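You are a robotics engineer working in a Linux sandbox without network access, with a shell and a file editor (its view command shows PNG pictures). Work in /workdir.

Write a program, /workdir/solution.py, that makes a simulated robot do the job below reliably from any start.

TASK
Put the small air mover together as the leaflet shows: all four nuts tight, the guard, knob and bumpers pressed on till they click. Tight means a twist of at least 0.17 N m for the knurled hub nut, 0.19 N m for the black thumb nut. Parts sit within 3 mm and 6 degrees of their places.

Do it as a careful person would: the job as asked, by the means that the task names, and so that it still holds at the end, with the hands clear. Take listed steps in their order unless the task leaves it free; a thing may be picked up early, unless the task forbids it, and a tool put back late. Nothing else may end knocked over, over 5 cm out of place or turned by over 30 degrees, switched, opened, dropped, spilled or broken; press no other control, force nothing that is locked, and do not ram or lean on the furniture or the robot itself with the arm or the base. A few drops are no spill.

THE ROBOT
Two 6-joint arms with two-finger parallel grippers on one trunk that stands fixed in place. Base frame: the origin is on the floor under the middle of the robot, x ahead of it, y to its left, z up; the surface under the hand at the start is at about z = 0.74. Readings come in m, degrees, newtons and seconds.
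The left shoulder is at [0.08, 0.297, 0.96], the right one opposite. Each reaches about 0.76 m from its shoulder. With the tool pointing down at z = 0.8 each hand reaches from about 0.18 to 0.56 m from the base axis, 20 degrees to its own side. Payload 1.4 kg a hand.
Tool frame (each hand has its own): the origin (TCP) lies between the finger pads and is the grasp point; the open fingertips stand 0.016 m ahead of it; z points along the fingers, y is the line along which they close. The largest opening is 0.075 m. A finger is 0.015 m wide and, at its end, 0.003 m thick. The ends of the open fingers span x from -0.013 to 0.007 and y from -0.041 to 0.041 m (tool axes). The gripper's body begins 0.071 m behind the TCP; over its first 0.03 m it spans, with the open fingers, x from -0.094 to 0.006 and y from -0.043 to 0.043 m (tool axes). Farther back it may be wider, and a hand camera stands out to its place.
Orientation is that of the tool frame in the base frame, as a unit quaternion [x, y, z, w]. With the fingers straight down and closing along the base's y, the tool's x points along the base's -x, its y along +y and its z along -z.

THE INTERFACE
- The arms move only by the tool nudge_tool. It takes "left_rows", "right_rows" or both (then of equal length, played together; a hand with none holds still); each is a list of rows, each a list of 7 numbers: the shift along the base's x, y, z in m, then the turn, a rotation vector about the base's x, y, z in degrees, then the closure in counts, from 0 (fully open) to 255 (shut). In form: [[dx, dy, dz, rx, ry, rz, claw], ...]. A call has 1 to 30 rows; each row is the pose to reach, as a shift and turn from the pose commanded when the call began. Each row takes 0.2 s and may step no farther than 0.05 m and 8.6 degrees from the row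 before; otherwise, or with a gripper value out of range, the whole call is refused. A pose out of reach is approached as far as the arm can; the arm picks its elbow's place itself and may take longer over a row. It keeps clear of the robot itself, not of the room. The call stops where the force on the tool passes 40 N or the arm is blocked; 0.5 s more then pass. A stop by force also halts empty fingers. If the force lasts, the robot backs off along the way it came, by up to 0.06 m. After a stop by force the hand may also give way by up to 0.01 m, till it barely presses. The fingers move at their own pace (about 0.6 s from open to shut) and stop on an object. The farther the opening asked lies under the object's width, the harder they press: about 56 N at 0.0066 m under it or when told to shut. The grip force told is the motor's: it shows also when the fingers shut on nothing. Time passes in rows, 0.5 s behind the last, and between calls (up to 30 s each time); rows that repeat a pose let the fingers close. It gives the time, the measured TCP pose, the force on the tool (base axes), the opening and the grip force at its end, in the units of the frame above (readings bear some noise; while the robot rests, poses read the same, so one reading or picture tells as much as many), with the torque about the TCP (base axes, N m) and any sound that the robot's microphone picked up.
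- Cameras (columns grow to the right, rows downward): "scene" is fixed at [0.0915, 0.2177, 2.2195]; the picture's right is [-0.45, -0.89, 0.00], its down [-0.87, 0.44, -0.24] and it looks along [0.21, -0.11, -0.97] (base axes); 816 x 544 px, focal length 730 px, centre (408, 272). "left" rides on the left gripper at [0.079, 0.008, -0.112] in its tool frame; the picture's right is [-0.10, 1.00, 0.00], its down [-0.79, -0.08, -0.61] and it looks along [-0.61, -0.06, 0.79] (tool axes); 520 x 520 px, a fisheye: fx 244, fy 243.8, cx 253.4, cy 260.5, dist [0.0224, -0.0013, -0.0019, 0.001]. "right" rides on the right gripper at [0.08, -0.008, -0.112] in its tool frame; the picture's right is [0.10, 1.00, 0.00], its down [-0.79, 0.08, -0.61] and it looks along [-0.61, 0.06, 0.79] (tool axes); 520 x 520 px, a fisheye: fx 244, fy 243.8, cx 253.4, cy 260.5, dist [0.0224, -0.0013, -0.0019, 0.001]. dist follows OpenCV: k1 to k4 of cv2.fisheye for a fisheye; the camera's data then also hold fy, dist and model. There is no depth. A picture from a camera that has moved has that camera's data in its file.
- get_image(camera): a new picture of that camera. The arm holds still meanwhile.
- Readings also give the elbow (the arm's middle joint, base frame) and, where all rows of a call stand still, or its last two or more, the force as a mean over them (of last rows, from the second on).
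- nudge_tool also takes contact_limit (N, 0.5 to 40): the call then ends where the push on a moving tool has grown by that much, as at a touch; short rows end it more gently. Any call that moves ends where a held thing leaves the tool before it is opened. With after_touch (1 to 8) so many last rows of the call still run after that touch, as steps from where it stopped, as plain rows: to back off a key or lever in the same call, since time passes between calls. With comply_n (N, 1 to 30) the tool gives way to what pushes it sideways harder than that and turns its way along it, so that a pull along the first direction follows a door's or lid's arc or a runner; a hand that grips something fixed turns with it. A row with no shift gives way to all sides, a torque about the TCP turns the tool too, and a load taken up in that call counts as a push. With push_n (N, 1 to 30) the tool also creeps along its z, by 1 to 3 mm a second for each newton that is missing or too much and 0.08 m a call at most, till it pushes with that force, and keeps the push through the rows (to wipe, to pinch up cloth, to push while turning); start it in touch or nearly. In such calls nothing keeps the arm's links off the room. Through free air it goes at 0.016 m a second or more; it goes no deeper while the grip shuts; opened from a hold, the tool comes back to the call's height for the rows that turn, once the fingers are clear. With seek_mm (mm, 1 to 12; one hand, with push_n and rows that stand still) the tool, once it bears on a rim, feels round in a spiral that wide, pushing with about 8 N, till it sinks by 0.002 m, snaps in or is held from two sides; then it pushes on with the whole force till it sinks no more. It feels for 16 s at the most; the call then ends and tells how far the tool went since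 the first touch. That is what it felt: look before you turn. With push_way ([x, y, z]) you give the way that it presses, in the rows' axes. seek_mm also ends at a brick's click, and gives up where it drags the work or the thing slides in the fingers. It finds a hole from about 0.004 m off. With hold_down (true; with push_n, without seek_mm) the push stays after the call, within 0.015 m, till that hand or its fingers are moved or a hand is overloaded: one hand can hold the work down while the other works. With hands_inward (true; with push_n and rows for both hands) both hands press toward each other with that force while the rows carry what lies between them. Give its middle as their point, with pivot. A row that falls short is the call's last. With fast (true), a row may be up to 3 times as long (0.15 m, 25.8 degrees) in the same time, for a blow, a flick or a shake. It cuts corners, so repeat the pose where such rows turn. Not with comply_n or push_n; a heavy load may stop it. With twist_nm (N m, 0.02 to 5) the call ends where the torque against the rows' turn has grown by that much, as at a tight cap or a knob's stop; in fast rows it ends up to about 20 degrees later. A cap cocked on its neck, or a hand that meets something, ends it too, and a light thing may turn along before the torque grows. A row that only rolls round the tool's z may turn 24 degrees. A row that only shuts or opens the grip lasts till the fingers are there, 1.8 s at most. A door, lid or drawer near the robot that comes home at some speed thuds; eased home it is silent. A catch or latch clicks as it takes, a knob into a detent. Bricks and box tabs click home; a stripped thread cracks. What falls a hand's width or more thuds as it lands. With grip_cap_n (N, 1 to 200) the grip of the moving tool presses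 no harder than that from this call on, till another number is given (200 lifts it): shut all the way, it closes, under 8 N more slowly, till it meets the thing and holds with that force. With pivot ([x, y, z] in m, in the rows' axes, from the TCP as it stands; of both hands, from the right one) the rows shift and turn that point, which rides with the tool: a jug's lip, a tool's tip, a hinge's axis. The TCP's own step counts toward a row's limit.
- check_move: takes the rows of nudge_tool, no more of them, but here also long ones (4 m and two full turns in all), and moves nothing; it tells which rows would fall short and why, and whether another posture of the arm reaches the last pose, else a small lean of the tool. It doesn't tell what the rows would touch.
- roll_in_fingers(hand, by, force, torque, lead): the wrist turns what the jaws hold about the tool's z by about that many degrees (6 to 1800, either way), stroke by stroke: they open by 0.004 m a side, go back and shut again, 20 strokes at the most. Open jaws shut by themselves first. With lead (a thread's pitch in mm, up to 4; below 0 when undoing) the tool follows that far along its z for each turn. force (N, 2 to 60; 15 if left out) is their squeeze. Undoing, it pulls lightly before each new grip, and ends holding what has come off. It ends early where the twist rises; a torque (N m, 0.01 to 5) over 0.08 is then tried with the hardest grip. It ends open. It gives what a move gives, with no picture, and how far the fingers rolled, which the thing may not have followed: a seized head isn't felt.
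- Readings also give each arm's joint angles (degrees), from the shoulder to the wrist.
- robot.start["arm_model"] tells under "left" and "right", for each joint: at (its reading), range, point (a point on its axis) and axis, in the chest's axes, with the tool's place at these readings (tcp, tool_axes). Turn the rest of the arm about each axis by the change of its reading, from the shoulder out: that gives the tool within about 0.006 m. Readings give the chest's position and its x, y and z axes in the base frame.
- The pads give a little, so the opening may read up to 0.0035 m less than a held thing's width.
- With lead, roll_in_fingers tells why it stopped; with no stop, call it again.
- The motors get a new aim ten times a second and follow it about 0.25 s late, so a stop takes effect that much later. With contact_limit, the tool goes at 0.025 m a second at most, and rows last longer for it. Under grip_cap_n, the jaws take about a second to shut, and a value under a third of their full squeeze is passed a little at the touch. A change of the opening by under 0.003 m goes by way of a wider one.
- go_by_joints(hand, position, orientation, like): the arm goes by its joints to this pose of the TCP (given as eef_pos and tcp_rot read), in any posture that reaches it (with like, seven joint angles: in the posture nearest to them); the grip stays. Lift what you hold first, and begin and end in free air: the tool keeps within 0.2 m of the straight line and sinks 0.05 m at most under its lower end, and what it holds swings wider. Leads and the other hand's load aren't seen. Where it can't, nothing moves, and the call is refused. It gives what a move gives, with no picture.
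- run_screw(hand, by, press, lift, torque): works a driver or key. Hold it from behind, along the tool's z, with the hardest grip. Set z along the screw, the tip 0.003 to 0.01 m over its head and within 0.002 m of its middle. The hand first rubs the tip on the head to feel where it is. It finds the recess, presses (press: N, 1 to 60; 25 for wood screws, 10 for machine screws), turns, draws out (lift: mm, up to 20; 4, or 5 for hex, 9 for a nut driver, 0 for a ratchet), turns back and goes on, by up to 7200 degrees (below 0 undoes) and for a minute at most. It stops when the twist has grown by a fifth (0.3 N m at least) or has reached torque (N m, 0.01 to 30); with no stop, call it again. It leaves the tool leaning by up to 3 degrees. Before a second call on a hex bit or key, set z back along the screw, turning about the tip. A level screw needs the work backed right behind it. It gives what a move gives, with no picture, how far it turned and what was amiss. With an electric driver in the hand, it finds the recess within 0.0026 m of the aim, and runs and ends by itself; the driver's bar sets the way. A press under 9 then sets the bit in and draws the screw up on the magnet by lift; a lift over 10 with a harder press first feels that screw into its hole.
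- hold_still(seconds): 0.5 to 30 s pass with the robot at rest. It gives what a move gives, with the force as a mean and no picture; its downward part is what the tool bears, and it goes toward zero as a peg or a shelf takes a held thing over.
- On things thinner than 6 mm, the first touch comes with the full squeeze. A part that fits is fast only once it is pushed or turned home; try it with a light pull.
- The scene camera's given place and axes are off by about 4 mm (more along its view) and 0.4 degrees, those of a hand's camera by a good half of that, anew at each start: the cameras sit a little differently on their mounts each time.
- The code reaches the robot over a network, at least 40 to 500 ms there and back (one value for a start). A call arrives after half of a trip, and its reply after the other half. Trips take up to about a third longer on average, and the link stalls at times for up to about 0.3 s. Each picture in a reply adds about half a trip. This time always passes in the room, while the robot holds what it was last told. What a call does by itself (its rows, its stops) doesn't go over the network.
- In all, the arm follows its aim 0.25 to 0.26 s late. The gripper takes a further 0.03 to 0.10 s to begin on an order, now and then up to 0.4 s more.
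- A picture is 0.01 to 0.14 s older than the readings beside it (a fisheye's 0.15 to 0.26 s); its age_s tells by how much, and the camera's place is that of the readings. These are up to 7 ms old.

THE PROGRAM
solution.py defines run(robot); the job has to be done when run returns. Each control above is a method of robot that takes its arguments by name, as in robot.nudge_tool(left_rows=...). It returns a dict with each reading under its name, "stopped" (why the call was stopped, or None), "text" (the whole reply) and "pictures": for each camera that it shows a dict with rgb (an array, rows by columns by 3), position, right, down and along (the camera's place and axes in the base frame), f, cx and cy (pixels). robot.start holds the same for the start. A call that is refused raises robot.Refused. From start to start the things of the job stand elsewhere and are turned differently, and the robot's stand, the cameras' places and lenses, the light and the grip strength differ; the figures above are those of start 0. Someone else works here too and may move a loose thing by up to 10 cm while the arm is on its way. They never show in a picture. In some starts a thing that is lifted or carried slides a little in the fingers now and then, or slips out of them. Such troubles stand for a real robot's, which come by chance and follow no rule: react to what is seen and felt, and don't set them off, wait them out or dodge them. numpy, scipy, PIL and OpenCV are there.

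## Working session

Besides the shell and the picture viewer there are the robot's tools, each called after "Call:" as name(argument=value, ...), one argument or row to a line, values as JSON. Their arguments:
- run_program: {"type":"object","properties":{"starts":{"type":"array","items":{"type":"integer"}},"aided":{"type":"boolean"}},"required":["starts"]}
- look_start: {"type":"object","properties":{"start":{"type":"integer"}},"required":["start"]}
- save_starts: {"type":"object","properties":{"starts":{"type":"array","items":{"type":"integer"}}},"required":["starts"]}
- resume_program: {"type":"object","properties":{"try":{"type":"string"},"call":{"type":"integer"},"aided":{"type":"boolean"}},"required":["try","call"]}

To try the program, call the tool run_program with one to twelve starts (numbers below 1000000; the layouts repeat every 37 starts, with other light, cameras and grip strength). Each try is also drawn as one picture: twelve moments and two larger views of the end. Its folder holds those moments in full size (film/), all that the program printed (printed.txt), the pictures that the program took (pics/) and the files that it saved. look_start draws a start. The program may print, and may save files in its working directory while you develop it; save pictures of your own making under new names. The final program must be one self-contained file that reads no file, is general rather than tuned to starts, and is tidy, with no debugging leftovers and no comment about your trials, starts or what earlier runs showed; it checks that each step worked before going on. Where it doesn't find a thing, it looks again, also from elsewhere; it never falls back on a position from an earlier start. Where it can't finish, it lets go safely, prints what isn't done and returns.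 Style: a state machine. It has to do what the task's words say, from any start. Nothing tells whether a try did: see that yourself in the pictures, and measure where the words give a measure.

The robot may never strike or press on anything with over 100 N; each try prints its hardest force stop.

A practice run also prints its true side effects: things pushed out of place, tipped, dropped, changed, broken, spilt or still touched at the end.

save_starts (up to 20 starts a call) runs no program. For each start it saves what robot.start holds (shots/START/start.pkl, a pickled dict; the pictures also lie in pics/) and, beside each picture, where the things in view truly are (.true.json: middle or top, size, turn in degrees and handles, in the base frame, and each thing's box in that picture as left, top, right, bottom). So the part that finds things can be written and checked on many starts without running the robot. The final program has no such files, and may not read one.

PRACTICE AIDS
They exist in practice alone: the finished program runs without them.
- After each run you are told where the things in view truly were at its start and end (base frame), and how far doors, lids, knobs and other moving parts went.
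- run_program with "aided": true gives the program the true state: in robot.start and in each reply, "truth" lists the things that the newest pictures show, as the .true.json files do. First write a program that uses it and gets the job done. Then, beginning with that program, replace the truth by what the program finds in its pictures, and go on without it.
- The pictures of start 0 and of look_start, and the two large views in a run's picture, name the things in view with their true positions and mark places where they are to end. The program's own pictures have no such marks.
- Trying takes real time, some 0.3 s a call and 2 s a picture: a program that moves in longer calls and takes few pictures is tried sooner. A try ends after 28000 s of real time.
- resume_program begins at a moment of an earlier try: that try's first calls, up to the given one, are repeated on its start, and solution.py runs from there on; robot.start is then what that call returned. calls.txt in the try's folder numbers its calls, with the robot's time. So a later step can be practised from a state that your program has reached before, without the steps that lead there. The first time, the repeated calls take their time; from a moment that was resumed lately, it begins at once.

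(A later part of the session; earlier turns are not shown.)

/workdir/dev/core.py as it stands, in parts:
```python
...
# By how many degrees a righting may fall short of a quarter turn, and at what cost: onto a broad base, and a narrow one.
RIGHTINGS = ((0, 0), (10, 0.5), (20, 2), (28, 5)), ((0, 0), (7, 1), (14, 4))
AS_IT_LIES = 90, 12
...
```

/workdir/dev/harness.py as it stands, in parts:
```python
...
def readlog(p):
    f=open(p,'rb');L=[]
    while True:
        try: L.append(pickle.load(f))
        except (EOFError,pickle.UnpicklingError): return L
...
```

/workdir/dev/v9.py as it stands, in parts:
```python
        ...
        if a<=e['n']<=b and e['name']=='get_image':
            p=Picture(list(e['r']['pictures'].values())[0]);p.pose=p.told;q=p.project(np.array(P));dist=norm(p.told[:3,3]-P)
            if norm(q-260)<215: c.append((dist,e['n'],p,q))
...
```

```bash
cd /workdir/runs; for s in 80 81 82 83 84 85 86 87; do echo "== $s"; grep -v '^ *#' 024_start$s/out.txt | grep -v 'GRASP gap\|REACH *$\|CHOOSE *$\|Not done\|FINISH\|END' | sed 's/ cpu[0-9]* mount//; s/ t[0-9]*+[0-9]*//; s/RIGHTING //; s/ dyaw.*//' | cut -c1-150; done
```

```text
== 80
@ 0-22 SURVEY unseen [] bounds [ 0.37 -0.54  0.72  0.52]
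@ TASK mount 1
@ 22-22 CHOOSE mount l50 lean 0 tilts 50 -40 -> lean 90 cost 2.2 from [0.46 0.51] to [0.48 0.3 ]
@ 29-35 RIGHT  seen True lean 1 m0.86/26 TRUE ([0.479, 0.297, 0.749], 90)
@ 35-35 CHOOSE mount l55 lean 1 tilts -35 45 -> lean 10 cost 2.0 from [0.48 0.3 ] to [0.44 0.3 ]
@ 35-37 REACH  seen True lean 1 m0.85/19 TRUE ([0.479, 0.297, 0.749], 90)
@ 42-48 RIGHT  seen True lean 0 m0.85/53 TRUE ([0.442, 0.296, 0.747], 0)
@ DONE mount 0
@ TASK nut 1
@ 48-48 CHOOSE nut l50 lean 0 tilts 50 -40 -> lean 90 cost 1.4 from [0.41 0.41] to [0.41 0.43]
@ 54-60 RIGHT  seen True lean 1 m0.84/23 TRUE ([0.411, 0.436, 0.752], 90)
@ 60-60 CHOOSE nut l55 lean 1 tilts -35 45 -> lean 10 cost 1.8 from [0.41 0.43] to [0.4  0.44]
@ 60-62 REACH  seen True lean 1 m0.85/17 TRUE ([0.411, 0.436, 0.752], 90)
@ 66-72 RIGHT  seen True lean 0 m0.85/52 TRUE ([0.408, 0.436, 0.748], 0)
@ DONE nut 0
@ TASK bumper 2
@ 72-72 CHOOSE bumper l35 lean 0 tilts -35 55 -> lean 90 cost 2.0 from [0.39 0.28] to [0.48 0.26]
@ 78-84 RIGHT  seen True lean 1 m0.82/34 TRUE ([0.484, 0.266, 0.75], 90)
@ 84-84 CHOOSE bumper l90 lean 1 tilts 10 10 -> lean 90 cost 52.0 from [0.49 0.26] to [0.4  0.22]
@ 84-86 REACH  seen True lean 1 m0.64/21 TRUE ([0.484, 0.266, 0.75], 90)
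@ 90-96 RIGHT  seen False lean 0 m0.00/0 TRUE ([0.408, 0.227, 0.75], 90)
@ 96-100 SEARCH 
@ 100-100 CHOOSE bumper l140 lean 1 tilts 50 -30 -> lean 170 cost 4.8 from [0.4  0.23] to [0.41 0.51]
@ 100-102 REACH  seen True lean 1 m0.79/45 TRUE ([0.408, 0.227, 0.75], 90)
@ 102-102 CHOOSE bumper l120 lean 1 tilts -30 50 -> lean 170 cost 4.5 from [0.41 0.24] to [0.44 0.23]
@ 102-104 REACH  seen True lean 1 m0.75/21 TRUE ([0.408, 0.227, 0.75], 90)
@ 104-104 CHOOSE bumper l140 lean 1 tilts 50 -30 -> lean 170 cost 4.8 from [0.4  0.23] to [0.41 0.51]
@ 104-106 REACH  seen True lean 1 m0.78/34 TRUE ([0.408, 0.227, 0.75], 90)
@ 106-106 CHOOSE bumper l120 lean 1 tilts -30 50 -> lean 170 cost 4.6 from [0.41 0.24] to [0.44 0.23]
@ 106-108 REACH  seen True lean 1 m0.74/18 TRUE ([0.408, 0.227, 0.75], 90)
@ 112-118 RIGHT  seen True lean 0 m0.85/30 TRUE ([0.441, 0.228, 0.749], 0)
@ 118-118 CHOOSE bumper l50 lean 0 tilts 50 -40 -> lean 90 cost 2.3 from [0.44 0.23] to [0.41 0.5 ]
@ 118-120 REACH  seen True lean 0 m0.85/30 TRUE ([0.441, 0.228, 0.749], 0)
@ 124-130 RIGHT  seen True lean 1 m0.77/40 TRUE ([0.411, 0.506, 0.75], 90)
@ 130-130 CHOOSE bumper l125 lean 1 tilts 35 -40 -> lean 165 cost 9.9 from [0.48 0.44] to [0.41 0.51]
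@ 130-132 REACH  seen True lean 0 m0.85/28 TRUE ([0.48, 0.441, 0.749], 0)
@ 132-132 CHOOSE bumper l50 lean 0 tilts 50 -40 -> lean 90 cost 1.9 from [0.48 0.44] to [0.41 0.5 ]
@ 132-134 REACH  seen True lean 0 m0.85/36 TRUE ([0.48, 0.441, 0.749], 0)
@ 138-144 RIGHT  seen True lean 1 m0.70/26 TRUE ([0.408, 0.503, 0.75], 90)
@ 144-144 CHOOSE bumper l140 lean 1 tilts 50 -30 -> lean 170 cost 4.2 from [0.4  0.51] to [0.41 0.51]
@ 144-146 REACH  seen True lean 1 m0.73/59 TRUE ([0.408, 0.503, 0.75], 90)
@ 146-146 CHOOSE bumper l135 lean 1 tilts 45 -35 -> lean 170 cost 5.9 from [0.41 0.5 ] to [0.41 0.51]
@ 146-148 REACH  seen True lean 1 m0.75/64 TRUE ([0.408, 0.503, 0.75], 90)
@ 152-158 RIGHT  seen False lean 0 m0.00/0 TRUE ([0.409, 0.512, 0.749], 180)
@ GIVEUP bumper
== 81
@ 0-64 SURVEY unseen ['guard'] bounds [ 0.28 -0.48  0.66  0.48]
@ TASK nut 2
@ 64-64 CHOOSE nut l35 lean 0 tilts -35 55 -> lean 90 cost 1.8 from [0.3  0.29] to [0.49 0.25]
@ 64-67 REACH  seen True lean 0 m0.82/47 TRUE ([0.388, 0.312, 0.748], 0)
@ 67-67 CHOOSE nut l35 lean 0 tilts -35 55 -> lean 90 cost 1.5 from [0.39 0.31] to [0.49 0.25]
@ 67-69 REACH  seen True lean 0 m0.67/36 TRUE ([0.388, 0.312, 0.748], 0)
mount, grasp: the part is not between the fingers
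@ 69-71 GRASP BAD gap 38.9
@ 71-75 RECOVER 
@ 75-77 SEARCH 
@ 77-79 SEARCH 
@ 79-79 CHOOSE nut l50 lean 0 tilts 50 -40 -> lean 90 cost 2.1 from [0.38 0.31] to [0.31 0.45]
@ 79-81 REACH  seen True lean 0 m0.83/52 TRUE ([0.388, 0.312, 0.748], 0)
@ 85-91 RIGHT  seen True lean 1 m0.85/25 TRUE ([0.319, 0.462, 0.752], 90)
@ 91-91 CHOOSE nut l140 lean 1 tilts 50 -30 -> lean 170 cost 4.2 from [0.32 0.45] to [0.31 0.46]
@ 91-93 REACH  seen True lean 1 m0.86/28 TRUE ([0.319, 0.462, 0.752], 90)
@ 97-103 RIGHT  seen False lean 0 m0.00/0 TRUE ([0.314, 0.464, 0.747], 180)
@ 103-105 SEARCH 
@ 105-105 CHOOSE nut l145 lean 2 tilts -35 55 -> lean 90 cost 1.4 from [0.31 0.46] to [0.41 0.46]
@ 105-107 REACH  seen True lean 2 m0.68/35 TRUE ([0.314, 0.464, 0.747], 180)
@ 112-118 RIGHT  seen False lean 0 m0.00/0 TRUE ([0.42, 0.462, 0.752], 90)
@ 118-120 SEARCH 
@ 120-120 CHOOSE nut l110 lean 1 tilts 20 20 -> lean 90 cost 13.3 from [0.41 0.46] to [0.3  0.46]
@ 120-122 REACH  seen True lean 1 m0.74/28 TRUE ([0.42, 0.462, 0.752], 90)
@ 127-133 RIGHT  seen True lean 1 m0.80/28 TRUE ([0.312, 0.46, 0.752], 90)
@ 133-133 CHOOSE nut l65 lean 1 tilts 25 -37 -> lean 28 cost 6.3 from [0.32 0.46] to [0.31 0.46]
@ 133-135 REACH  seen True lean 1 m0.80/28 TRUE ([0.312, 0.46, 0.752], 90)
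@ 139-145 RIGHT  seen False lean 0 m0.00/0 TRUE ([0.316, 0.466, 0.747], 180)
@ 145-147 SEARCH 
@ GIVEUP nut
@ TASK mount 1
@ 147-147 CHOOSE mount l50 lean 0 tilts 50 -40 -> lean 90 cost 2.1 from [0.51 0.08] to [0.3 0. ]
@ 147-149 REACH  seen True lean 0 m0.84/53 TRUE ([0.509, 0.083, 0.747], 0)
@ 154-160 RIGHT  seen True lean 1 m0.81/26 TRUE ([0.314, 0.006, 0.749], 90)
@ 160-160 CHOOSE mount r65 lean 1 tilts 25 -37 -> lean 28 cost 6.7 from [0.32 0.01] to [ 0.31 -0.1 ]
@ 160-163 REACH  seen True lean 1 m0.65/51 TRUE ([0.314, 0.006, 0.749], 90)
@ 168-174 RIGHT  seen True lean 0 m0.79/33 TRUE ([0.315, -0.094, 0.747], 180)
@ DONE mount 180
@ TASK hub nut 1
@ 174-174 CHOOSE hub nut l50 lean 0 tilts 50 -40 -> lean 90 cost 1.7 from [ 0.3  -0.18] to [0.3 0. ]
@ 182-188 RIGHT  seen True lean 1 m0.82/23 TRUE ([0.317, 0.005, 0.751], 90)
@ 188-188 CHOOSE hub nut l60 lean 1 tilts -30 50 -> lean 10 cost 1.9 from [ 0.31 -0.  ] to [ 0.31 -0.03]
@ 188-190 REACH  seen True lean 1 m0.77/32 TRUE ([0.317, 0.005, 0.751], 90)
@ 194-200 RIGHT  seen False lean 0 m0.00/0 TRUE ([0.314, -0.027, 0.747], 0)
@ 200-207 SEARCH 
@ DONE hub nut 0
== 82
@ 0-21 SURVEY unseen [] bounds [ 0.33 -0.57  0.77  0.44]
@ TASK hub nut 2
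@ 21-21 CHOOSE hub nut r50 lean 0 tilts 50 -40 -> lean 90 cost 1.6 from [ 0.35 -0.28] to [ 0.37 -0.32]
@ 27-33 RIGHT  seen True lean 1 m0.78/24 TRUE ([0.368, -0.324, 0.751], 90)
@ 33-33 CHOOSE hub nut r125 lean 1 tilts -35 45 -> lean 170 cost 4.5 from [ 0.37 -0.32] to [ 0.44 -0.29]
@ 33-36 REACH  seen True lean 1 m0.80/31 TRUE ([0.368, -0.324, 0.751], 90)
@ 40-46 RIGHT  seen True lean 2 m0.85/43 TRUE ([0.439, -0.288, 0.747], 180)
@ 46-46 CHOOSE hub nut r130 lean 2 tilts 50 -40 -> lean 90 cost 1.4 from [ 0.44 -0.29] to [ 0.37 -0.33]
@ 46-48 REACH  seen True lean 2 m0.84/44 TRUE ([0.439, -0.288, 0.747], 180)
@ 52-58 RIGHT  seen True lean 1 m0.82/24 TRUE ([0.367, -0.323, 0.751], 90)
@ 58-58 CHOOSE hub nut r60 lean 1 tilts -30 50 -> lean 10 cost 2.5 from [ 0.37 -0.33] to [ 0.44 -0.29]
@ 58-61 REACH  seen True lean 1 m0.84/26 TRUE ([0.367, -0.323, 0.751], 90)
@ 65-71 RIGHT  seen True lean 0 m0.81/44 TRUE ([0.436, -0.29, 0.747], 0)
@ DONE hub nut 0
@ TASK bumper 1
@ 71-73 SEARCH 
@ 73-73 CHOOSE bumper l40 lean 1 tilts 50 -40 -> lean 0 cost 1.7 from [ 0.34 -0.03] to [0.36 0.16]
@ 73-76 REACH  seen True lean 0 m0.83/30 TRUE ([0.381, 0.027, 0.749], 0)
@ DONE bumper 0
@ TASK mount 1
@ 76-76 CHOOSE mount l50 lean 0 tilts 50 -40 -> lean 90 cost 1.8 from [0.4 0.2] to [0.36 0.2 ]
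@ 83-89 RIGHT  seen True lean 1 m0.82/25 TRUE ([0.372, 0.198, 0.749], 90)
@ 89-89 CHOOSE mount l55 lean 1 tilts -35 45 -> lean 10 cost 2.1 from [0.37 0.19] to [0.43 0.2 ]
@ 89-92 REACH  seen True lean 1 m0.85/26 TRUE ([0.372, 0.198, 0.749], 90)
@ 97-103 RIGHT  seen True lean 0 m0.85/53 TRUE ([0.437, 0.199, 0.749], 170)
@ DONE mount 170
== 83
@ 0-46 SURVEY unseen [] bounds [ 0.33 -0.51  0.75  0.57]
@ TASK capacitor 1
@ 46-46 CHOOSE capacitor r50 lean 0 tilts 50 -40 -> lean 90 cost 1.3 from [ 0.58 -0.42] to [ 0.37 -0.4 ]
@ 53-59 RIGHT  seen True lean 1 m0.82/52 TRUE ([0.369, -0.376, 0.753], 90)
@ 59-59 CHOOSE capacitor r55 lean 1 tilts -35 55 -> lean 0 cost 1.1 from [ 0.37 -0.4 ] to [ 0.44 -0.34]
@ 59-61 REACH  seen True lean 1 m0.83/57 TRUE ([0.369, -0.376, 0.753], 90)
@ 66-72 RIGHT  seen False lean 0 m0.00/0 TRUE ([0.44, -0.337, 0.763], 0)
@ 72-74 SEARCH 
@ DONE capacitor 0
@ TASK knob 2
@ 74-74 CHOOSE knob l50 lean 0 tilts 50 -40 -> lean 90 cost 3.0 from [0.7  0.12] to [0.47 0.21]
@ 77-77 CHOOSE knob l50 lean 0 tilts 50 -40 -> lean 90 cost 3.3 from [0.7  0.12] to [0.47 0.21]
@ 83-89 RIGHT  seen True lean 1 m0.79/37 TRUE ([0.475, 0.215, 0.754], 85)
@ 89-89 CHOOSE knob l120 lean 1 tilts -30 50 -> lean 170 cost 4.6 from [0.47 0.21] to [0.47 0.22]
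@ 89-92 REACH  seen True lean 1 m0.84/19 TRUE ([0.475, 0.215, 0.754], 85)
@ 97-103 RIGHT  seen True lean 2 m0.83/64 TRUE ([0.469, 0.225, 0.749], 180)
@ 103-103 CHOOSE knob l130 lean 2 tilts 50 -40 -> lean 90 cost 1.3 from [0.47 0.23] to [0.44 0.34]
@ 103-105 REACH  seen True lean 2 m0.80/64 TRUE ([0.469, 0.225, 0.749], 180)
@ 109-115 RIGHT  seen True lean 1 m0.82/32 TRUE ([0.435, 0.324, 0.754], 85)
@ 115-115 CHOOSE knob l55 lean 1 tilts -35 55 -> lean 0 cost 1.2 from [0.43 0.32] to [0.47 0.33]
@ 115-117 REACH  seen True lean 1 m0.85/28 TRUE ([0.435, 0.324, 0.754], 85)
@ 121-127 RIGHT  seen True lean 2 m0.82/61 TRUE ([0.477, 0.322, 0.749], 180)
@ 127-127 CHOOSE knob l130 lean 2 tilts 50 -40 -> lean 90 cost 1.2 from [0.48 0.33] to [0.44 0.34]
@ 127-129 REACH  seen True lean 2 m0.83/63 TRUE ([0.477, 0.322, 0.749], 180)
@ 134-140 RIGHT  seen True lean 1 m0.83/31 TRUE ([0.441, 0.324, 0.754], 85)
@ 140-140 CHOOSE knob l55 lean 1 tilts -35 55 -> lean 0 cost 1.2 from [0.44 0.32] to [0.47 0.33]
@ 140-142 REACH  seen True lean 1 m0.85/28 TRUE ([0.441, 0.324, 0.754], 85)
@ 146-152 RIGHT  seen True lean 2 m0.81/55 TRUE ([0.47, 0.324, 0.749], 180)
@ 152-152 CHOOSE knob l130 lean 2 tilts 50 -40 -> lean 90 cost 1.2 from [0.47 0.33] to [0.44 0.34]
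@ 152-154 REACH  seen True lean 2 m0.81/63 TRUE ([0.47, 0.324, 0.749], 180)
@ 158-164 RIGHT  seen True lean 1 m0.81/35 TRUE ([0.443, 0.32, 0.754], 85)
@ 164-164 CHOOSE knob l55 lean 1 tilts -35 55 -> lean 0 cost 1.2 from [0.44 0.31] to [0.47 0.33]
@ 164-166 REACH  seen True lean 1 m0.84/28 TRUE ([0.443, 0.32, 0.754], 85)
@ 170-176 RIGHT  seen True lean 2 m0.83/57 TRUE ([0.48, 0.323, 0.749], 180)
@ 176-176 CHOOSE knob l130 lean 2 tilts 50 -40 -> lean 90 cost 1.2 from [0.48 0.33] to [0.44 0.34]
@ 176-178 REACH  seen True lean 2 m0.83/63 TRUE ([0.48, 0.323, 0.749], 180)
@ 182-188 RIGHT  seen True lean 1 m0.82/31 TRUE ([0.44, 0.324, 0.754], 85)
@ 188-188 CHOOSE knob l55 lean 1 tilts -35 55 -> lean 0 cost 1.2 from [0.44 0.32] to [0.47 0.33]
@ 188-190 REACH  seen True lean 1 m0.84/28 TRUE ([0.44, 0.324, 0.754], 85)
@ 194-200 RIGHT  seen True lean 2 m0.82/56 TRUE ([0.466, 0.319, 0.749], 180)
@ 200-200 CHOOSE knob l130 lean 2 tilts 50 -40 -> lean 90 cost 1.2 from [0.46 0.32] to [0.44 0.34]
@ 200-202 REACH  seen True lean 2 m0.81/64 TRUE ([0.466, 0.319, 0.749], 180)
@ 206-212 RIGHT  seen True lean 1 m0.82/34 TRUE ([0.444, 0.325, 0.754], 85)
@ GIVEUP knob
@ TASK mount 1
@ 212-212 CHOOSE mount l35 lean 0 tilts -35 55 -> lean 90 cost 2.1 from [0.34 0.38] to [0.44 0.4 ]
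@ 219-225 RIGHT  seen True lean 1 m0.77/52 TRUE ([0.446, 0.389, 0.749], 90)
@ 225-225 CHOOSE mount l40 lean 1 tilts 50 -30 -> lean 10 cost 1.8 from [0.45 0.39] to [0.44 0.4 ]
@ 225-227 REACH  seen True lean 1 m0.80/50 TRUE ([0.446, 0.389, 0.749], 90)
@ 232-238 RIGHT  seen True lean 0 m0.75/33 TRUE ([0.441, 0.393, 0.747], 0)
@ DONE mount 0
== 84
@ 0-22 SURVEY unseen [] bounds [ 0.38 -0.62  0.79  0.46]
@ TASK bumper 2
@ 22-22 CHOOSE bumper l50 lean 0 tilts 50 -40 -> lean 90 cost 1.9 from [0.41 0.15] to [0.42 0.19]
@ 29-35 RIGHT  seen False lean 0 m0.00/0 TRUE ([0.502, 0.446, 0.749], 0)
@ 35-37 SEARCH 
@ 37-37 CHOOSE bumper l140 lean 1 tilts 50 -30 -> lean 170 cost 4.4 from [0.41 0.19] to [0.42 0.29]
@ 37-39 REACH  seen True lean 0 m0.75/30 TRUE ([0.502, 0.446, 0.749], 0)
@ 39-39 CHOOSE bumper l50 lean 0 tilts 50 -40 -> lean 90 cost 1.8 from [0.42 0.18] to [0.42 0.19]
@ 39-41 REACH  seen True lean 1 m0.73/43 TRUE ([0.502, 0.446, 0.749], 0)
@ 41-41 CHOOSE bumper l115 lean 1 tilts -25 50 -> lean 165 cost 5.8 from [0.42 0.19] to [0.42 0.18]
@ 41-43 REACH  seen True lean 1 m0.72/35 TRUE ([0.502, 0.446, 0.749], 0)
@ 47-53 RIGHT  seen True lean 2 m0.85/54 TRUE ([0.502, 0.446, 0.749], 0)
@ 53-53 CHOOSE bumper l130 lean 2 tilts 50 -40 -> lean 90 cost 2.0 from [0.42 0.18] to [0.41 0.17]
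@ 53-55 REACH  seen True lean 2 m0.84/53 TRUE ([0.502, 0.446, 0.749], 0)
@ 59-65 RIGHT  seen False lean 0 m0.00/0 TRUE ([0.502, 0.446, 0.749], 0)
@ 65-67 SEARCH 
@ 67-67 CHOOSE bumper l65 lean 1 tilts -25 55 -> lean 10 cost 2.6 from [0.42 0.19] to [0.45 0.15]
@ 67-69 REACH  seen True lean 1 m0.84/31 TRUE ([0.502, 0.446, 0.749], 0)
@ 69-69 CHOOSE bumper l65 lean 1 tilts -25 55 -> lean 10 cost 1.6 from [0.42 0.17] to [0.45 0.15]
@ 69-71 REACH  seen True lean 1 m0.83/25 TRUE ([0.502, 0.446, 0.749], 0)
@ 75-81 RIGHT  seen True lean 0 m0.85/30 TRUE ([0.502, 0.446, 0.749], 0)
@ DONE bumper 0
@ TASK capacitor 2
@ 81-81 CHOOSE capacitor r50 lean 0 tilts 50 -40 -> lean 90 cost 1.3 from [ 0.51 -0.43] to [ 0.43 -0.36]
@ 81-84 REACH  seen True lean 0 m0.83/80 TRUE ([0.491, -0.482, 0.763], 0)
@ 84-84 CHOOSE capacitor r50 lean 0 tilts 50 -40 -> lean 90 cost 1.3 from [ 0.49 -0.49] to [ 0.43 -0.36]
@ 84-86 REACH  seen True lean 0 m0.82/88 TRUE ([0.491, -0.482, 0.763], 0)
@ 90-96 RIGHT  seen True lean 1 m0.84/51 TRUE ([0.42, -0.372, 0.753], 90)
@ 96-96 CHOOSE capacitor r140 lean 1 tilts 50 -40 -> lean 180 cost 2.3 from [ 0.4  -0.39] to [ 0.42 -0.38]
@ 96-99 REACH  seen True lean 1 m0.83/97 TRUE ([0.42, -0.372, 0.753], 90)
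@ 99-99 CHOOSE capacitor r90 lean 1 tilts 30 30 -> lean 90 cost 51.4 from [ 0.43 -0.36] to [ 0.42 -0.36]
@ 99-101 REACH  seen True lean 1 m0.84/42 TRUE ([0.42, -0.372, 0.753], 90)
@ 105-111 RIGHT  seen True lean 1 m0.85/42 TRUE ([0.41, -0.376, 0.753], 90)
@ 111-111 CHOOSE capacitor r125 lean 1 tilts -35 55 -> lean 180 cost 2.1 from [ 0.41 -0.4 ] to [ 0.45 -0.45]
@ 111-113 REACH  seen True lean 1 m0.86/42 TRUE ([0.41, -0.376, 0.753], 90)
@ 117-123 RIGHT  seen True lean 0 m0.80/50 TRUE ([0.455, -0.445, 0.763], 0)
@ 123-123 CHOOSE capacitor r35 lean 0 tilts -35 55 -> lean 90 cost 1.1 from [ 0.45 -0.45] to [ 0.47 -0.45]
@ 123-125 REACH  seen True lean 0 m0.87/72 TRUE ([0.455, -0.445, 0.763], 0)
@ 129-135 RIGHT  seen True lean 1 m0.86/78 TRUE ([0.456, -0.446, 0.753], 90)
@ 135-135 CHOOSE capacitor r90 lean 1 tilts 0 0 -> lean 90 cost 51.9 from [ 0.48 -0.45] to [ 0.42 -0.36]
@ 135-137 REACH  seen True lean 1 m0.85/42 TRUE ([0.456, -0.446, 0.753], 90)
@ 142-148 RIGHT  seen True lean 1 m0.85/46 TRUE ([0.422, -0.376, 0.753], 90)
@ 148-148 CHOOSE capacitor r120 lean 1 tilts -30 50 -> lean 170 cost 2.5 from [ 0.42 -0.36] to [ 0.42 -0.38]
@ 148-150 REACH  seen True lean 1 m0.86/37 TRUE ([0.422, -0.376, 0.753], 90)
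@ 154-160 RIGHT  seen True lean 2 m0.81/56 TRUE ([0.413, -0.375, 0.763], 180)
@ 160-160 CHOOSE capacitor r130 lean 2 tilts 50 -40 -> lean 90 cost 1.4 from [ 0.41 -0.38] to [ 0.42 -0.4 ]
@ 160-162 REACH  seen True lean 2 m0.83/54 TRUE ([0.413, -0.375, 0.763], 180)
@ 166-172 RIGHT  seen True lean 1 m0.86/42 TRUE ([0.428, -0.376, 0.753], 90)
@ 172-172 CHOOSE capacitor r60 lean 1 tilts -30 60 -> lean 0 cost 1.0 from [ 0.42 -0.4 ] to [ 0.45 -0.38]
@ 172-175 REACH  seen True lean 1 m0.86/42 TRUE ([0.428, -0.376, 0.753], 90)
@ 179-185 RIGHT  seen False lean 0 m0.00/0 TRUE ([0.457, -0.377, 0.763], 0)
@ 185-187 SEARCH 
@ DONE capacitor 0
@ TASK nut 1
@ 187-189 SEARCH 
@ 189-189 CHOOSE nut r50 lean 0 tilts 50 -40 -> lean 90 cost 1.3 from [ 0.39 -0.1 ] to [ 0.42 -0.14]
@ 189-191 REACH  seen True lean 0 m0.85/50 TRUE ([0.397, -0.1, 0.748], 0)
@ 195-201 RIGHT  seen True lean 1 m0.86/25 TRUE ([0.423, -0.131, 0.752], 90)
@ 201-201 CHOOSE nut r55 lean 1 tilts -35 45 -> lean 10 cost 1.8 from [ 0.42 -0.14] to [ 0.41 -0.13]
@ 201-203 REACH  seen True lean 1 m0.86/21 TRUE ([0.423, -0.131, 0.752], 90)
@ 207-213 RIGHT  seen True lean 0 m0.85/51 TRUE ([0.42, -0.135, 0.748], 0)
@ DONE nut 0
== 85
@ 0-20 SURVEY unseen [] bounds [ 0.23 -0.61  0.77  0.42]
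@ TASK knob 2
@ 20-20 CHOOSE knob l35 lean 0 tilts -35 55 -> lean 90 cost 1.2 from [0.29 0.36] to [0.49 0.33]
@ 27-33 RIGHT  seen True lean 1 m0.73/34 TRUE ([0.478, 0.335, 0.754], 90)
@ 33-33 CHOOSE knob l90 lean 1 tilts -25 -25 -> lean 90 cost 51.7 from [0.49 0.33] to [0.3  0.33]
@ 33-35 REACH  seen True lean 1 m0.84/26 TRUE ([0.478, 0.335, 0.754], 90)
@ 39-45 RIGHT  seen True lean 1 m0.86/26 TRUE ([0.305, 0.336, 0.754], 90)
@ 45-45 CHOOSE knob l140 lean 1 tilts 50 -30 -> lean 170 cost 4.3 from [0.3  0.33] to [0.3  0.33]
@ 45-47 REACH  seen True lean 1 m0.79/62 TRUE ([0.305, 0.336, 0.754], 90)
@ 51-57 RIGHT  seen True lean 2 m0.86/48 TRUE ([0.303, 0.337, 0.749], 180)
@ 57-57 CHOOSE knob l145 lean 2 tilts -35 55 -> lean 90 cost 1.4 from [0.3  0.33] to [0.47 0.37]
@ 57-59 REACH  seen True lean 2 m0.85/48 TRUE ([0.303, 0.337, 0.749], 180)
@ 63-69 RIGHT  seen True lean 1 m0.79/58 TRUE ([0.476, 0.368, 0.754], 85)
@ 69-69 CHOOSE knob l85 lean 1 tilts -5 57 -> lean 28 cost 7.1 from [0.47 0.37] to [0.47 0.33]
@ 69-71 REACH  seen True lean 1 m0.74/43 TRUE ([0.476, 0.368, 0.754], 85)
@ 71-71 CHOOSE knob l40 lean 1 tilts 50 -40 -> lean 0 cost 1.2 from [0.48 0.36] to [0.27 0.26]
@ 71-73 REACH  seen True lean 1 m0.81/58 TRUE ([0.476, 0.368, 0.754], 85)
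@ 73-73 CHOOSE knob l85 lean 1 tilts -5 57 -> lean 28 cost 7.2 from [0.47 0.37] to [0.47 0.33]
@ 73-75 REACH  seen True lean 1 m0.75/43 TRUE ([0.476, 0.368, 0.754], 85)
@ 75-75 CHOOSE knob l40 lean 1 tilts 50 -40 -> lean 0 cost 1.2 from [0.48 0.36] to [0.27 0.26]
@ 75-77 REACH  seen True lean 1 m0.80/60 TRUE ([0.476, 0.368, 0.754], 85)
@ 77-77 CHOOSE knob l85 lean 1 tilts -5 57 -> lean 28 cost 7.1 from [0.47 0.37] to [0.47 0.37]
@ 77-79 REACH  seen True lean 1 m0.74/43 TRUE ([0.476, 0.368, 0.754], 85)
@ 79-79 CHOOSE knob l40 lean 1 tilts 50 -40 -> lean 0 cost 1.2 from [0.48 0.36] to [0.3  0.37]
@ 79-81 REACH  seen True lean 1 m0.82/60 TRUE ([0.476, 0.368, 0.754], 85)
@ 81-81 CHOOSE knob l85 lean 1 tilts -5 57 -> lean 28 cost 7.0 from [0.47 0.37] to [0.47 0.4 ]
@ 81-83 REACH  seen True lean 1 m0.76/43 TRUE ([0.476, 0.368, 0.754], 85)
@ 83-83 CHOOSE knob l40 lean 1 tilts 50 -40 -> lean 0 cost 1.2 from [0.48 0.36] to [0.3  0.37]
@ 83-85 REACH  seen True lean 1 m0.83/61 TRUE ([0.476, 0.368, 0.754], 85)
@ GIVEUP knob
@ TASK nut 2
@ 85-85 CHOOSE nut r35 lean 0 tilts -35 55 -> lean 90 cost 1.8 from [ 0.25 -0.07] to [0.34 0.17]
mount, grasp: the part is not between the fingers
@ 88-90 GRASP BAD gap 38.9
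@ 90-94 RECOVER 
@ 94-96 SEARCH 
@ 96-96 CHOOSE nut l50 lean 0 tilts 50 -40 -> lean 90 cost 1.9 from [ 0.25 -0.07] to [0.26 0.16]
@ 96-99 REACH  seen True lean 0 m0.84/53 TRUE ([0.249, -0.069, 0.748], 0)
@ 104-110 RIGHT  seen True lean 1 m0.78/23 TRUE ([0.269, 0.157, 0.752], 90)
@ 110-110 CHOOSE nut l80 lean 1 tilts -10 -10 -> lean 90 cost 51.1 from [0.26 0.15] to [0.26 0.16]
@ 110-112 REACH  seen True lean 1 m0.86/31 TRUE ([0.269, 0.157, 0.752], 90)
@ 116-122 RIGHT  seen True lean 1 m0.85/31 TRUE ([0.269, 0.162, 0.752], 90)
@ 122-122 CHOOSE nut l90 lean 1 tilts -0 -0 -> lean 90 cost 51.0 from [0.26 0.16] to [0.26 0.16]
@ 122-124 REACH  seen True lean 1 m0.86/31 TRUE ([0.269, 0.162, 0.752], 90)
@ 128-134 RIGHT  seen True lean 1 m0.86/30 TRUE ([0.271, 0.161, 0.752], 90)
@ 134-134 CHOOSE nut l90 lean 1 tilts 0 -0 -> lean 90 cost 51.0 from [0.26 0.16] to [0.26 0.16]
@ 134-136 REACH  seen True lean 1 m0.86/31 TRUE ([0.271, 0.161, 0.752], 90)
@ 140-146 RIGHT  seen True lean 1 m0.86/30 TRUE ([0.267, 0.164, 0.752], 90)
@ 146-146 CHOOSE nut l90 lean 1 tilts 0 -0 -> lean 90 cost 51.0 from [0.26 0.17] to [0.26 0.16]
@ 146-148 REACH  seen True lean 1 m0.86/31 TRUE ([0.267, 0.164, 0.752], 90)
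@ 152-158 RIGHT  seen True lean 1 m0.86/30 TRUE ([0.27, 0.162, 0.752], 90)
@ 158-158 CHOOSE nut l90 lean 1 tilts 0 -0 -> lean 90 cost 51.1 from [0.26 0.16] to [0.3 0.2]
@ 158-160 REACH  seen True lean 1 m0.86/31 TRUE ([0.27, 0.162, 0.752], 90)
@ 164-170 RIGHT  seen True lean 1 m0.85/30 TRUE ([0.305, 0.196, 0.752], 90)
@ 170-170 CHOOSE nut l90 lean 1 tilts 0 -0 -> lean 90 cost 51.1 from [0.3 0.2] to [0.26 0.16]
@ 170-172 REACH  seen True lean 1 m0.86/30 TRUE ([0.305, 0.196, 0.752], 90)
@ 176-182 RIGHT  seen True lean 1 m0.86/30 TRUE ([0.266, 0.164, 0.752], 90)
@ 182-182 CHOOSE nut l85 lean 1 tilts -5 -5 -> lean 90 cost 51.0 from [0.26 0.16] to [0.26 0.16]
@ 182-184 REACH  seen True lean 1 m0.86/30 TRUE ([0.266, 0.164, 0.752], 90)
@ 188-194 RIGHT  seen True lean 1 m0.86/30 TRUE ([0.269, 0.163, 0.752], 90)
@ 194-194 CHOOSE nut l90 lean 1 tilts -0 -0 -> lean 90 cost 51.0 from [0.26 0.16] to [0.26 0.16]
@ 194-196 REACH  seen True lean 1 m0.86/31 TRUE ([0.269, 0.163, 0.752], 90)
@ 200-206 RIGHT  seen True lean 1 m0.86/30 TRUE ([0.268, 0.164, 0.752], 90)
@ 206-206 CHOOSE nut l90 lean 1 tilts 0 -0 -> lean 90 cost 51.1 from [0.26 0.16] to [0.3 0.2]
@ 206-208 REACH  seen True lean 1 m0.86/30 TRUE ([0.268, 0.164, 0.752], 90)
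@ 212-218 RIGHT  seen True lean 1 m0.86/30 TRUE ([0.306, 0.196, 0.752], 90)
@ GIVEUP nut
@ TASK mount 1
@ 218-218 CHOOSE mount l50 lean 0 tilts 50 -40 -> lean 90 cost 2.0 from [0.38 0.35] to [0.3  0.29]
@ 224-230 RIGHT  seen True lean 1 m0.85/26 TRUE ([0.305, 0.299, 0.749], 90)
@ 230-230 CHOOSE mount l40 lean 1 tilts 50 -30 -> lean 10 cost 2.1 from [0.31 0.3 ] to [0.3 0.3]
@ 230-232 REACH  seen True lean 1 m0.80/53 TRUE ([0.305, 0.299, 0.749], 90)
@ 236-242 RIGHT  seen True lean 0 m0.75/33 TRUE ([0.306, 0.301, 0.747], 180)
@ DONE mount 180
== 86
@ 0-52 SURVEY unseen [] bounds [ 0.36 -0.65  0.82  0.32]
@ TASK capacitor 2
@ 52-52 CHOOSE capacitor r35 lean 0 tilts -35 55 -> lean 90 cost 1.2 from [ 0.4  -0.31] to [ 0.45 -0.29]
@ 59-65 RIGHT  seen False lean 0 m0.00/0 TRUE ([0.439, -0.303, 0.753], 90)
@ 65-67 SEARCH 
@ 67-67 CHOOSE capacitor r140 lean 1 tilts 50 -40 -> lean 180 cost 2.1 from [ 0.42 -0.31] to [ 0.4  -0.37]
@ 67-69 REACH  seen True lean 1 m0.83/97 TRUE ([0.439, -0.303, 0.753], 90)
@ 69-69 CHOOSE capacitor r90 lean 1 tilts 10 10 -> lean 90 cost 51.8 from [ 0.46 -0.29] to [ 0.4  -0.35]
@ 69-71 REACH  seen True lean 1 m0.83/44 TRUE ([0.439, -0.303, 0.753], 90)
@ 75-81 RIGHT  seen True lean 1 m0.84/49 TRUE ([0.4, -0.366, 0.753], 90)
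@ 81-81 CHOOSE capacitor r115 lean 1 tilts -25 55 -> lean 170 cost 2.7 from [ 0.4  -0.34] to [ 0.47 -0.3 ]
@ 81-83 REACH  seen True lean 1 m0.82/53 TRUE ([0.4, -0.366, 0.753], 90)
@ 83-83 CHOOSE capacitor r115 lean 1 tilts -25 55 -> lean 170 cost 2.7 from [ 0.4  -0.39] to [ 0.4  -0.37]
@ 83-86 REACH  seen True lean 1 m0.85/49 TRUE ([0.4, -0.366, 0.753], 90)
@ 91-97 RIGHT  seen True lean 2 m0.84/54 TRUE ([0.395, -0.367, 0.763], 0)
@ 97-97 CHOOSE capacitor r145 lean 2 tilts -35 55 -> lean 90 cost 1.6 from [ 0.39 -0.37] to [ 0.38 -0.38]
@ 97-99 REACH  seen True lean 0 m0.87/72 TRUE ([0.395, -0.367, 0.763], 0)
@ DONE capacitor 0
@ TASK hub nut 1
@ 99-99 CHOOSE hub nut r50 lean 0 tilts 50 -40 -> lean 90 cost 1.6 from [ 0.42 -0.58] to [ 0.4  -0.47]
@ 105-111 RIGHT  seen True lean 1 m0.80/26 TRUE ([0.397, -0.471, 0.751], 90)
@ 111-111 CHOOSE hub nut r55 lean 1 tilts -35 45 -> lean 10 cost 2.0 from [ 0.4  -0.47] to [ 0.4  -0.47]
@ 111-113 REACH  seen True lean 1 m0.76/17 TRUE ([0.397, -0.471, 0.751], 90)
@ 117-123 RIGHT  seen True lean 0 m0.85/42 TRUE ([0.404, -0.471, 0.747], 0)
@ DONE hub nut 0
@ TASK bumper 1
@ 123-123 CHOOSE bumper l50 lean 0 tilts 50 -40 -> lean 90 cost 1.7 from [0.43 0.27] to [0.4  0.29]
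@ 130-136 RIGHT  seen False lean 0 m0.00/0 TRUE ([0.604, 0.03, 0.749], 0)
@ 136-138 SEARCH 
@ 138-138 CHOOSE bumper l75 lean 1 tilts -15 55 -> lean 20 cost 3.0 from [0.39 0.3 ] to [0.4 0.3]
@ 138-140 REACH  seen True lean 1 m0.76/58 TRUE ([0.604, 0.03, 0.749], 0)
@ 144-150 RIGHT  seen True lean 1 m0.71/26 TRUE ([0.604, 0.03, 0.749], 0)
@ 150-150 CHOOSE bumper l65 lean 1 tilts -25 55 -> lean 10 cost 1.6 from [0.39 0.3 ] to [0.43 0.3 ]
@ 150-152 REACH  seen True lean 1 m0.45/18 TRUE ([0.604, 0.03, 0.749], 0)
@ 157-163 RIGHT  seen True lean 2 m0.84/49 TRUE ([0.604, 0.03, 0.749], 0)
@ 163-163 CHOOSE bumper l130 lean 2 tilts 50 -40 -> lean 90 cost 1.8 from [0.44 0.3 ] to [0.4  0.31]
@ 163-165 REACH  seen True lean 2 m0.84/48 TRUE ([0.604, 0.03, 0.749], 0)
@ 169-175 RIGHT  seen False lean 0 m0.00/0 TRUE ([0.604, 0.03, 0.749], 0)
@ 175-177 SEARCH 
@ 177-177 CHOOSE bumper l75 lean 1 tilts -15 55 -> lean 20 cost 3.0 from [0.39 0.3 ] to [0.4 0.3]
@ 177-179 REACH  seen True lean 1 m0.71/59 TRUE ([0.604, 0.03, 0.749], 0)
@ 184-190 RIGHT  seen False lean 0 m0.00/0 TRUE ([0.604, 0.03, 0.749], 0)
@ 190-198 SEARCH 
@ 198-198 CHOOSE bumper l40 lean 1 tilts 50 -40 -> lean 0 cost 1.3 from [0.41 0.3 ] to [0.4 0.3]
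@ 198-200 REACH  seen True lean 1 m0.65/38 TRUE ([0.604, 0.03, 0.749], 0)
@ 205-211 RIGHT  seen False lean 0 m0.00/0 TRUE ([0.604, 0.03, 0.749], 0)
@ 211-219 SEARCH 
@ 219-219 CHOOSE bumper l40 lean 1 tilts 50 -40 -> lean 0 cost 1.5 from [0.41 0.29] to [0.4 0.3]
@ 219-221 REACH  seen True lean 1 m0.79/58 TRUE ([0.604, 0.03, 0.749], 0)
@ 221-221 CHOOSE bumper l75 lean 1 tilts -15 55 -> lean 20 cost 3.0 from [0.39 0.3 ] to [0.43 0.3 ]
@ 221-223 REACH  seen True lean 1 m0.71/58 TRUE ([0.604, 0.03, 0.749], 0)
@ 227-233 RIGHT  seen True lean 0 m0.83/29 TRUE ([0.604, 0.03, 0.749], 0)
@ GIVEUP bumper
== 87
@ 0-19 SURVEY unseen [] bounds [ 0.35 -0.58  0.7   0.36]
@ TASK mount 1
@ 19-19 CHOOSE mount l50 lean 0 tilts 50 -40 -> lean 90 cost 2.2 from [0.38 0.29] to [0.46 0.29]
@ 27-33 RIGHT  seen True lean 1 m0.84/26 TRUE ([0.461, 0.301, 0.749], 90)
@ 33-33 CHOOSE mount l55 lean 1 tilts -35 45 -> lean 10 cost 1.8 from [0.46 0.29] to [0.46 0.3 ]
@ 33-35 REACH  seen True lean 1 m0.82/26 TRUE ([0.461, 0.301, 0.749], 90)
@ 35-35 CHOOSE mount l60 lean 1 tilts 30 -40 -> lean 20 cost 4.1 from [0.46 0.31] to [0.46 0.34]
@ 35-37 REACH  seen True lean 1 m0.75/51 TRUE ([0.461, 0.301, 0.749], 90)
@ 41-47 RIGHT  seen True lean 0 m0.72/31 TRUE ([0.46, 0.334, 0.752], 160)
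@ DONE mount 160
@ TASK hub nut 2
@ 47-47 CHOOSE hub nut r50 lean 0 tilts 50 -40 -> lean 90 cost 1.5 from [ 0.4  -0.45] to [ 0.39 -0.47]
@ 55-61 RIGHT  seen True lean 1 m0.80/23 TRUE ([0.4, -0.446, 0.747], 0)
@ 61-61 CHOOSE hub nut r125 lean 1 tilts 35 -40 -> lean 165 cost 8.4 from [ 0.39 -0.47] to [ 0.39 -0.47]
@ 61-63 REACH  seen True lean 1 m0.76/39 TRUE ([0.4, -0.446, 0.747], 0)
@ 67-73 RIGHT  seen False lean 0 m0.00/0 TRUE ([0.4, -0.446, 0.747], 0)
@ 73-75 SEARCH 
@ 75-75 CHOOSE hub nut r130 lean 2 tilts 50 -40 -> lean 90 cost 1.4 from [ 0.38 -0.48] to [ 0.38 -0.48]
@ 75-77 REACH  seen True lean 2 m0.81/44 TRUE ([0.4, -0.446, 0.747], 0)
@ 81-87 RIGHT  seen True lean 1 m0.76/24 TRUE ([0.4, -0.446, 0.747], 0)
@ 87-87 CHOOSE hub nut r60 lean 1 tilts 30 -40 -> lean 20 cost 5.2 from [ 0.39 -0.48] to [ 0.39 -0.47]
@ 87-89 REACH  seen True lean 1 m0.79/40 TRUE ([0.4, -0.446, 0.747], 0)
@ 93-99 RIGHT  seen False lean 0 m0.00/0 TRUE ([0.4, -0.446, 0.747], 0)
@ 99-101 SEARCH 
@ 101-101 CHOOSE hub nut r130 lean 2 tilts 50 -40 -> lean 90 cost 1.4 from [ 0.39 -0.48] to [ 0.38 -0.48]
@ 101-103 REACH  seen True lean 0 m0.78/44 TRUE ([0.4, -0.446, 0.747], 0)
@ DONE hub nut 0
@ TASK capacitor 1
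@ 103-103 CHOOSE capacitor r50 lean 0 tilts 50 -40 -> lean 90 cost 1.7 from [ 0.56 -0.56] to [ 0.4  -0.52]
@ 109-115 RIGHT  seen True lean 1 m0.83/50 TRUE ([0.565, -0.56, 0.763], 0)
@ 115-115 CHOOSE capacitor r60 lean 1 tilts -30 60 -> lean 0 cost 1.0 from [ 0.4  -0.52] to [ 0.39 -0.54]
@ 115-117 REACH  seen True lean 1 m0.84/42 TRUE ([0.565, -0.56, 0.763], 0)
@ 121-127 RIGHT  seen False lean 0 m0.00/0 TRUE ([0.565, -0.56, 0.763], 0)
@ 127-129 SEARCH 
@ DONE capacitor 0
```

```bash
cd /workdir/dev; cat v9.py; cat > v10.py <<'E'
from harness import *
# v10.py RUN:call ... crops round the fingers, upright
ims=[]
for a in sys.argv[1:]:
    d,n=a.split(':');L=readlog(f'/workdir/runs/{d}/log.pkl');e=[e for e in L if e['n']==int(n)][0]
    im=list(e['r']['pictures'].values())[0]['rgb'][:,:,::-1]
    c=cv2.resize(im[170:400,140:370],None,fx=2,fy=2,interpolation=cv2.INTER_CUBIC)[::-1,::-1].copy()
    cv2.putText(c,a[4:],(5,18),0,.6,(0,0,255),2);ims.append(c)
while len(ims)%3: ims.append(ims[0]*0)
cv2.imwrite('/workdir/dev/v.png',np.vstack([np.hstack(ims[i:i+3]) for i in range(0,len(ims),3)]))
E
python v10.py 024_start87:47 024_start82:103 024_start87:103 024_start87:77 024_start81:107 024_start81:135 024_start83:117 024_start85:73 024_start86:152; grep -n '^ *#4[2-9]' ../runs/024_start87/out.txt | cut -c1-200
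```

```text
from harness import *
from core import *
rows=[]
for d,a,b,P,size in [('022_start52',106,294,(0.42,0.545,0.749),.03),('022_start41',296,1028,(0.569,0.044,0.752),.03),('022_start61',198,410,(0.625,-0.204,0.754),.085)]:
    c=[]
    for e in readlog(f'../runs/{d}/log.pkl'):
        if a<=e['n']<=b and e['name']=='get_image':
            p=Picture(list(e['r']['pictures'].values())[0]);p.pose=p.told;q=p.project(np.array(P));dist=norm(p.told[:3,3]-P)
            if norm(q-260)<215: c.append((dist,e['n'],p,q))
    c.sort(key=lambda t:t[0]);t=[];used=[]
    for dist,n,p,q in c:
        if any(norm(p.told[:3,3]-u)<.04 for u in used): continue
        used.append(p.told[:3,3]);w=int(2*244*(size+.02)/dist)
        im=cv2.getRectSubPix(p.rgb,(w,w),tuple(map(float,q)));im=cv2.resize(im.astype(np.uint8)[::-1,::-1,::-1],(260,260),interpolation=cv2.INTER_CUBIC);cv2.putText(im,f'{n} {dist:.2f}',(3,14),0,.5,(0,255,255),1);t.append(im)
    t=t[:5];rows.append(np.hstack(t+[t[0]*0]*(5-len(t))))
cv2.imwrite('../v/a.png',np.vstack(rows))
53:  #42 t97 l 16r [-4.11 51.37 -6.3 ] 69d c231.0  -> [455.5 344.1 780.9] F[-1.6 -1.3  2.5] Mz0.01 g17.7/53  
54:  #43 t99 l 5r [ -1.64   0.19 -21.51] 1d c231.0  -> [453.2 344.4 760.1] F[-2.3 -3.3  1.9] Mz0.04 g17.9/53  
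55:  #44 t100 l 1r [-1.97  1.35  3.55] 1d c231.0  -> [453.1 344.2 761.3] F[-1.9 -1.4 -1.8] Mz0.02 g17.9/53  
56:  #45 t101 l 1r [0. 0. 0.] 0d c139.0 {'grip_cap_n': 200} -> [452.5 344.2 762. ] F[-0.7 -1.1 -1.2] Mz0.03 g33.8/0  
57:  #46 t103 l 6r [-0.37 -0.17 41.55] 0d c139.0  -> [450.3 343.7 801.8] F[ 1.1 -0.3 -2.5] Mz0.06 g33.8/0  
58:  #47 look l fin0.71/38 low0.68/43 mou0.72/31 nut0.60/31
63:  #48 t109 l 15r [-187.81  142.61  160.69] 70d c139.0  -> [261.2 485.5 965.3] F[3.1 2.1 1.9] Mz0.04 g33.8/0  
64:  #49 t112 r 12r [ 128.18   22.29 -181.75] 58d c126.0  -> [ 394.5 -437.6  778.8] F[-2.9  1.4  2.7] Mz-0.05 g38.2/0  
```

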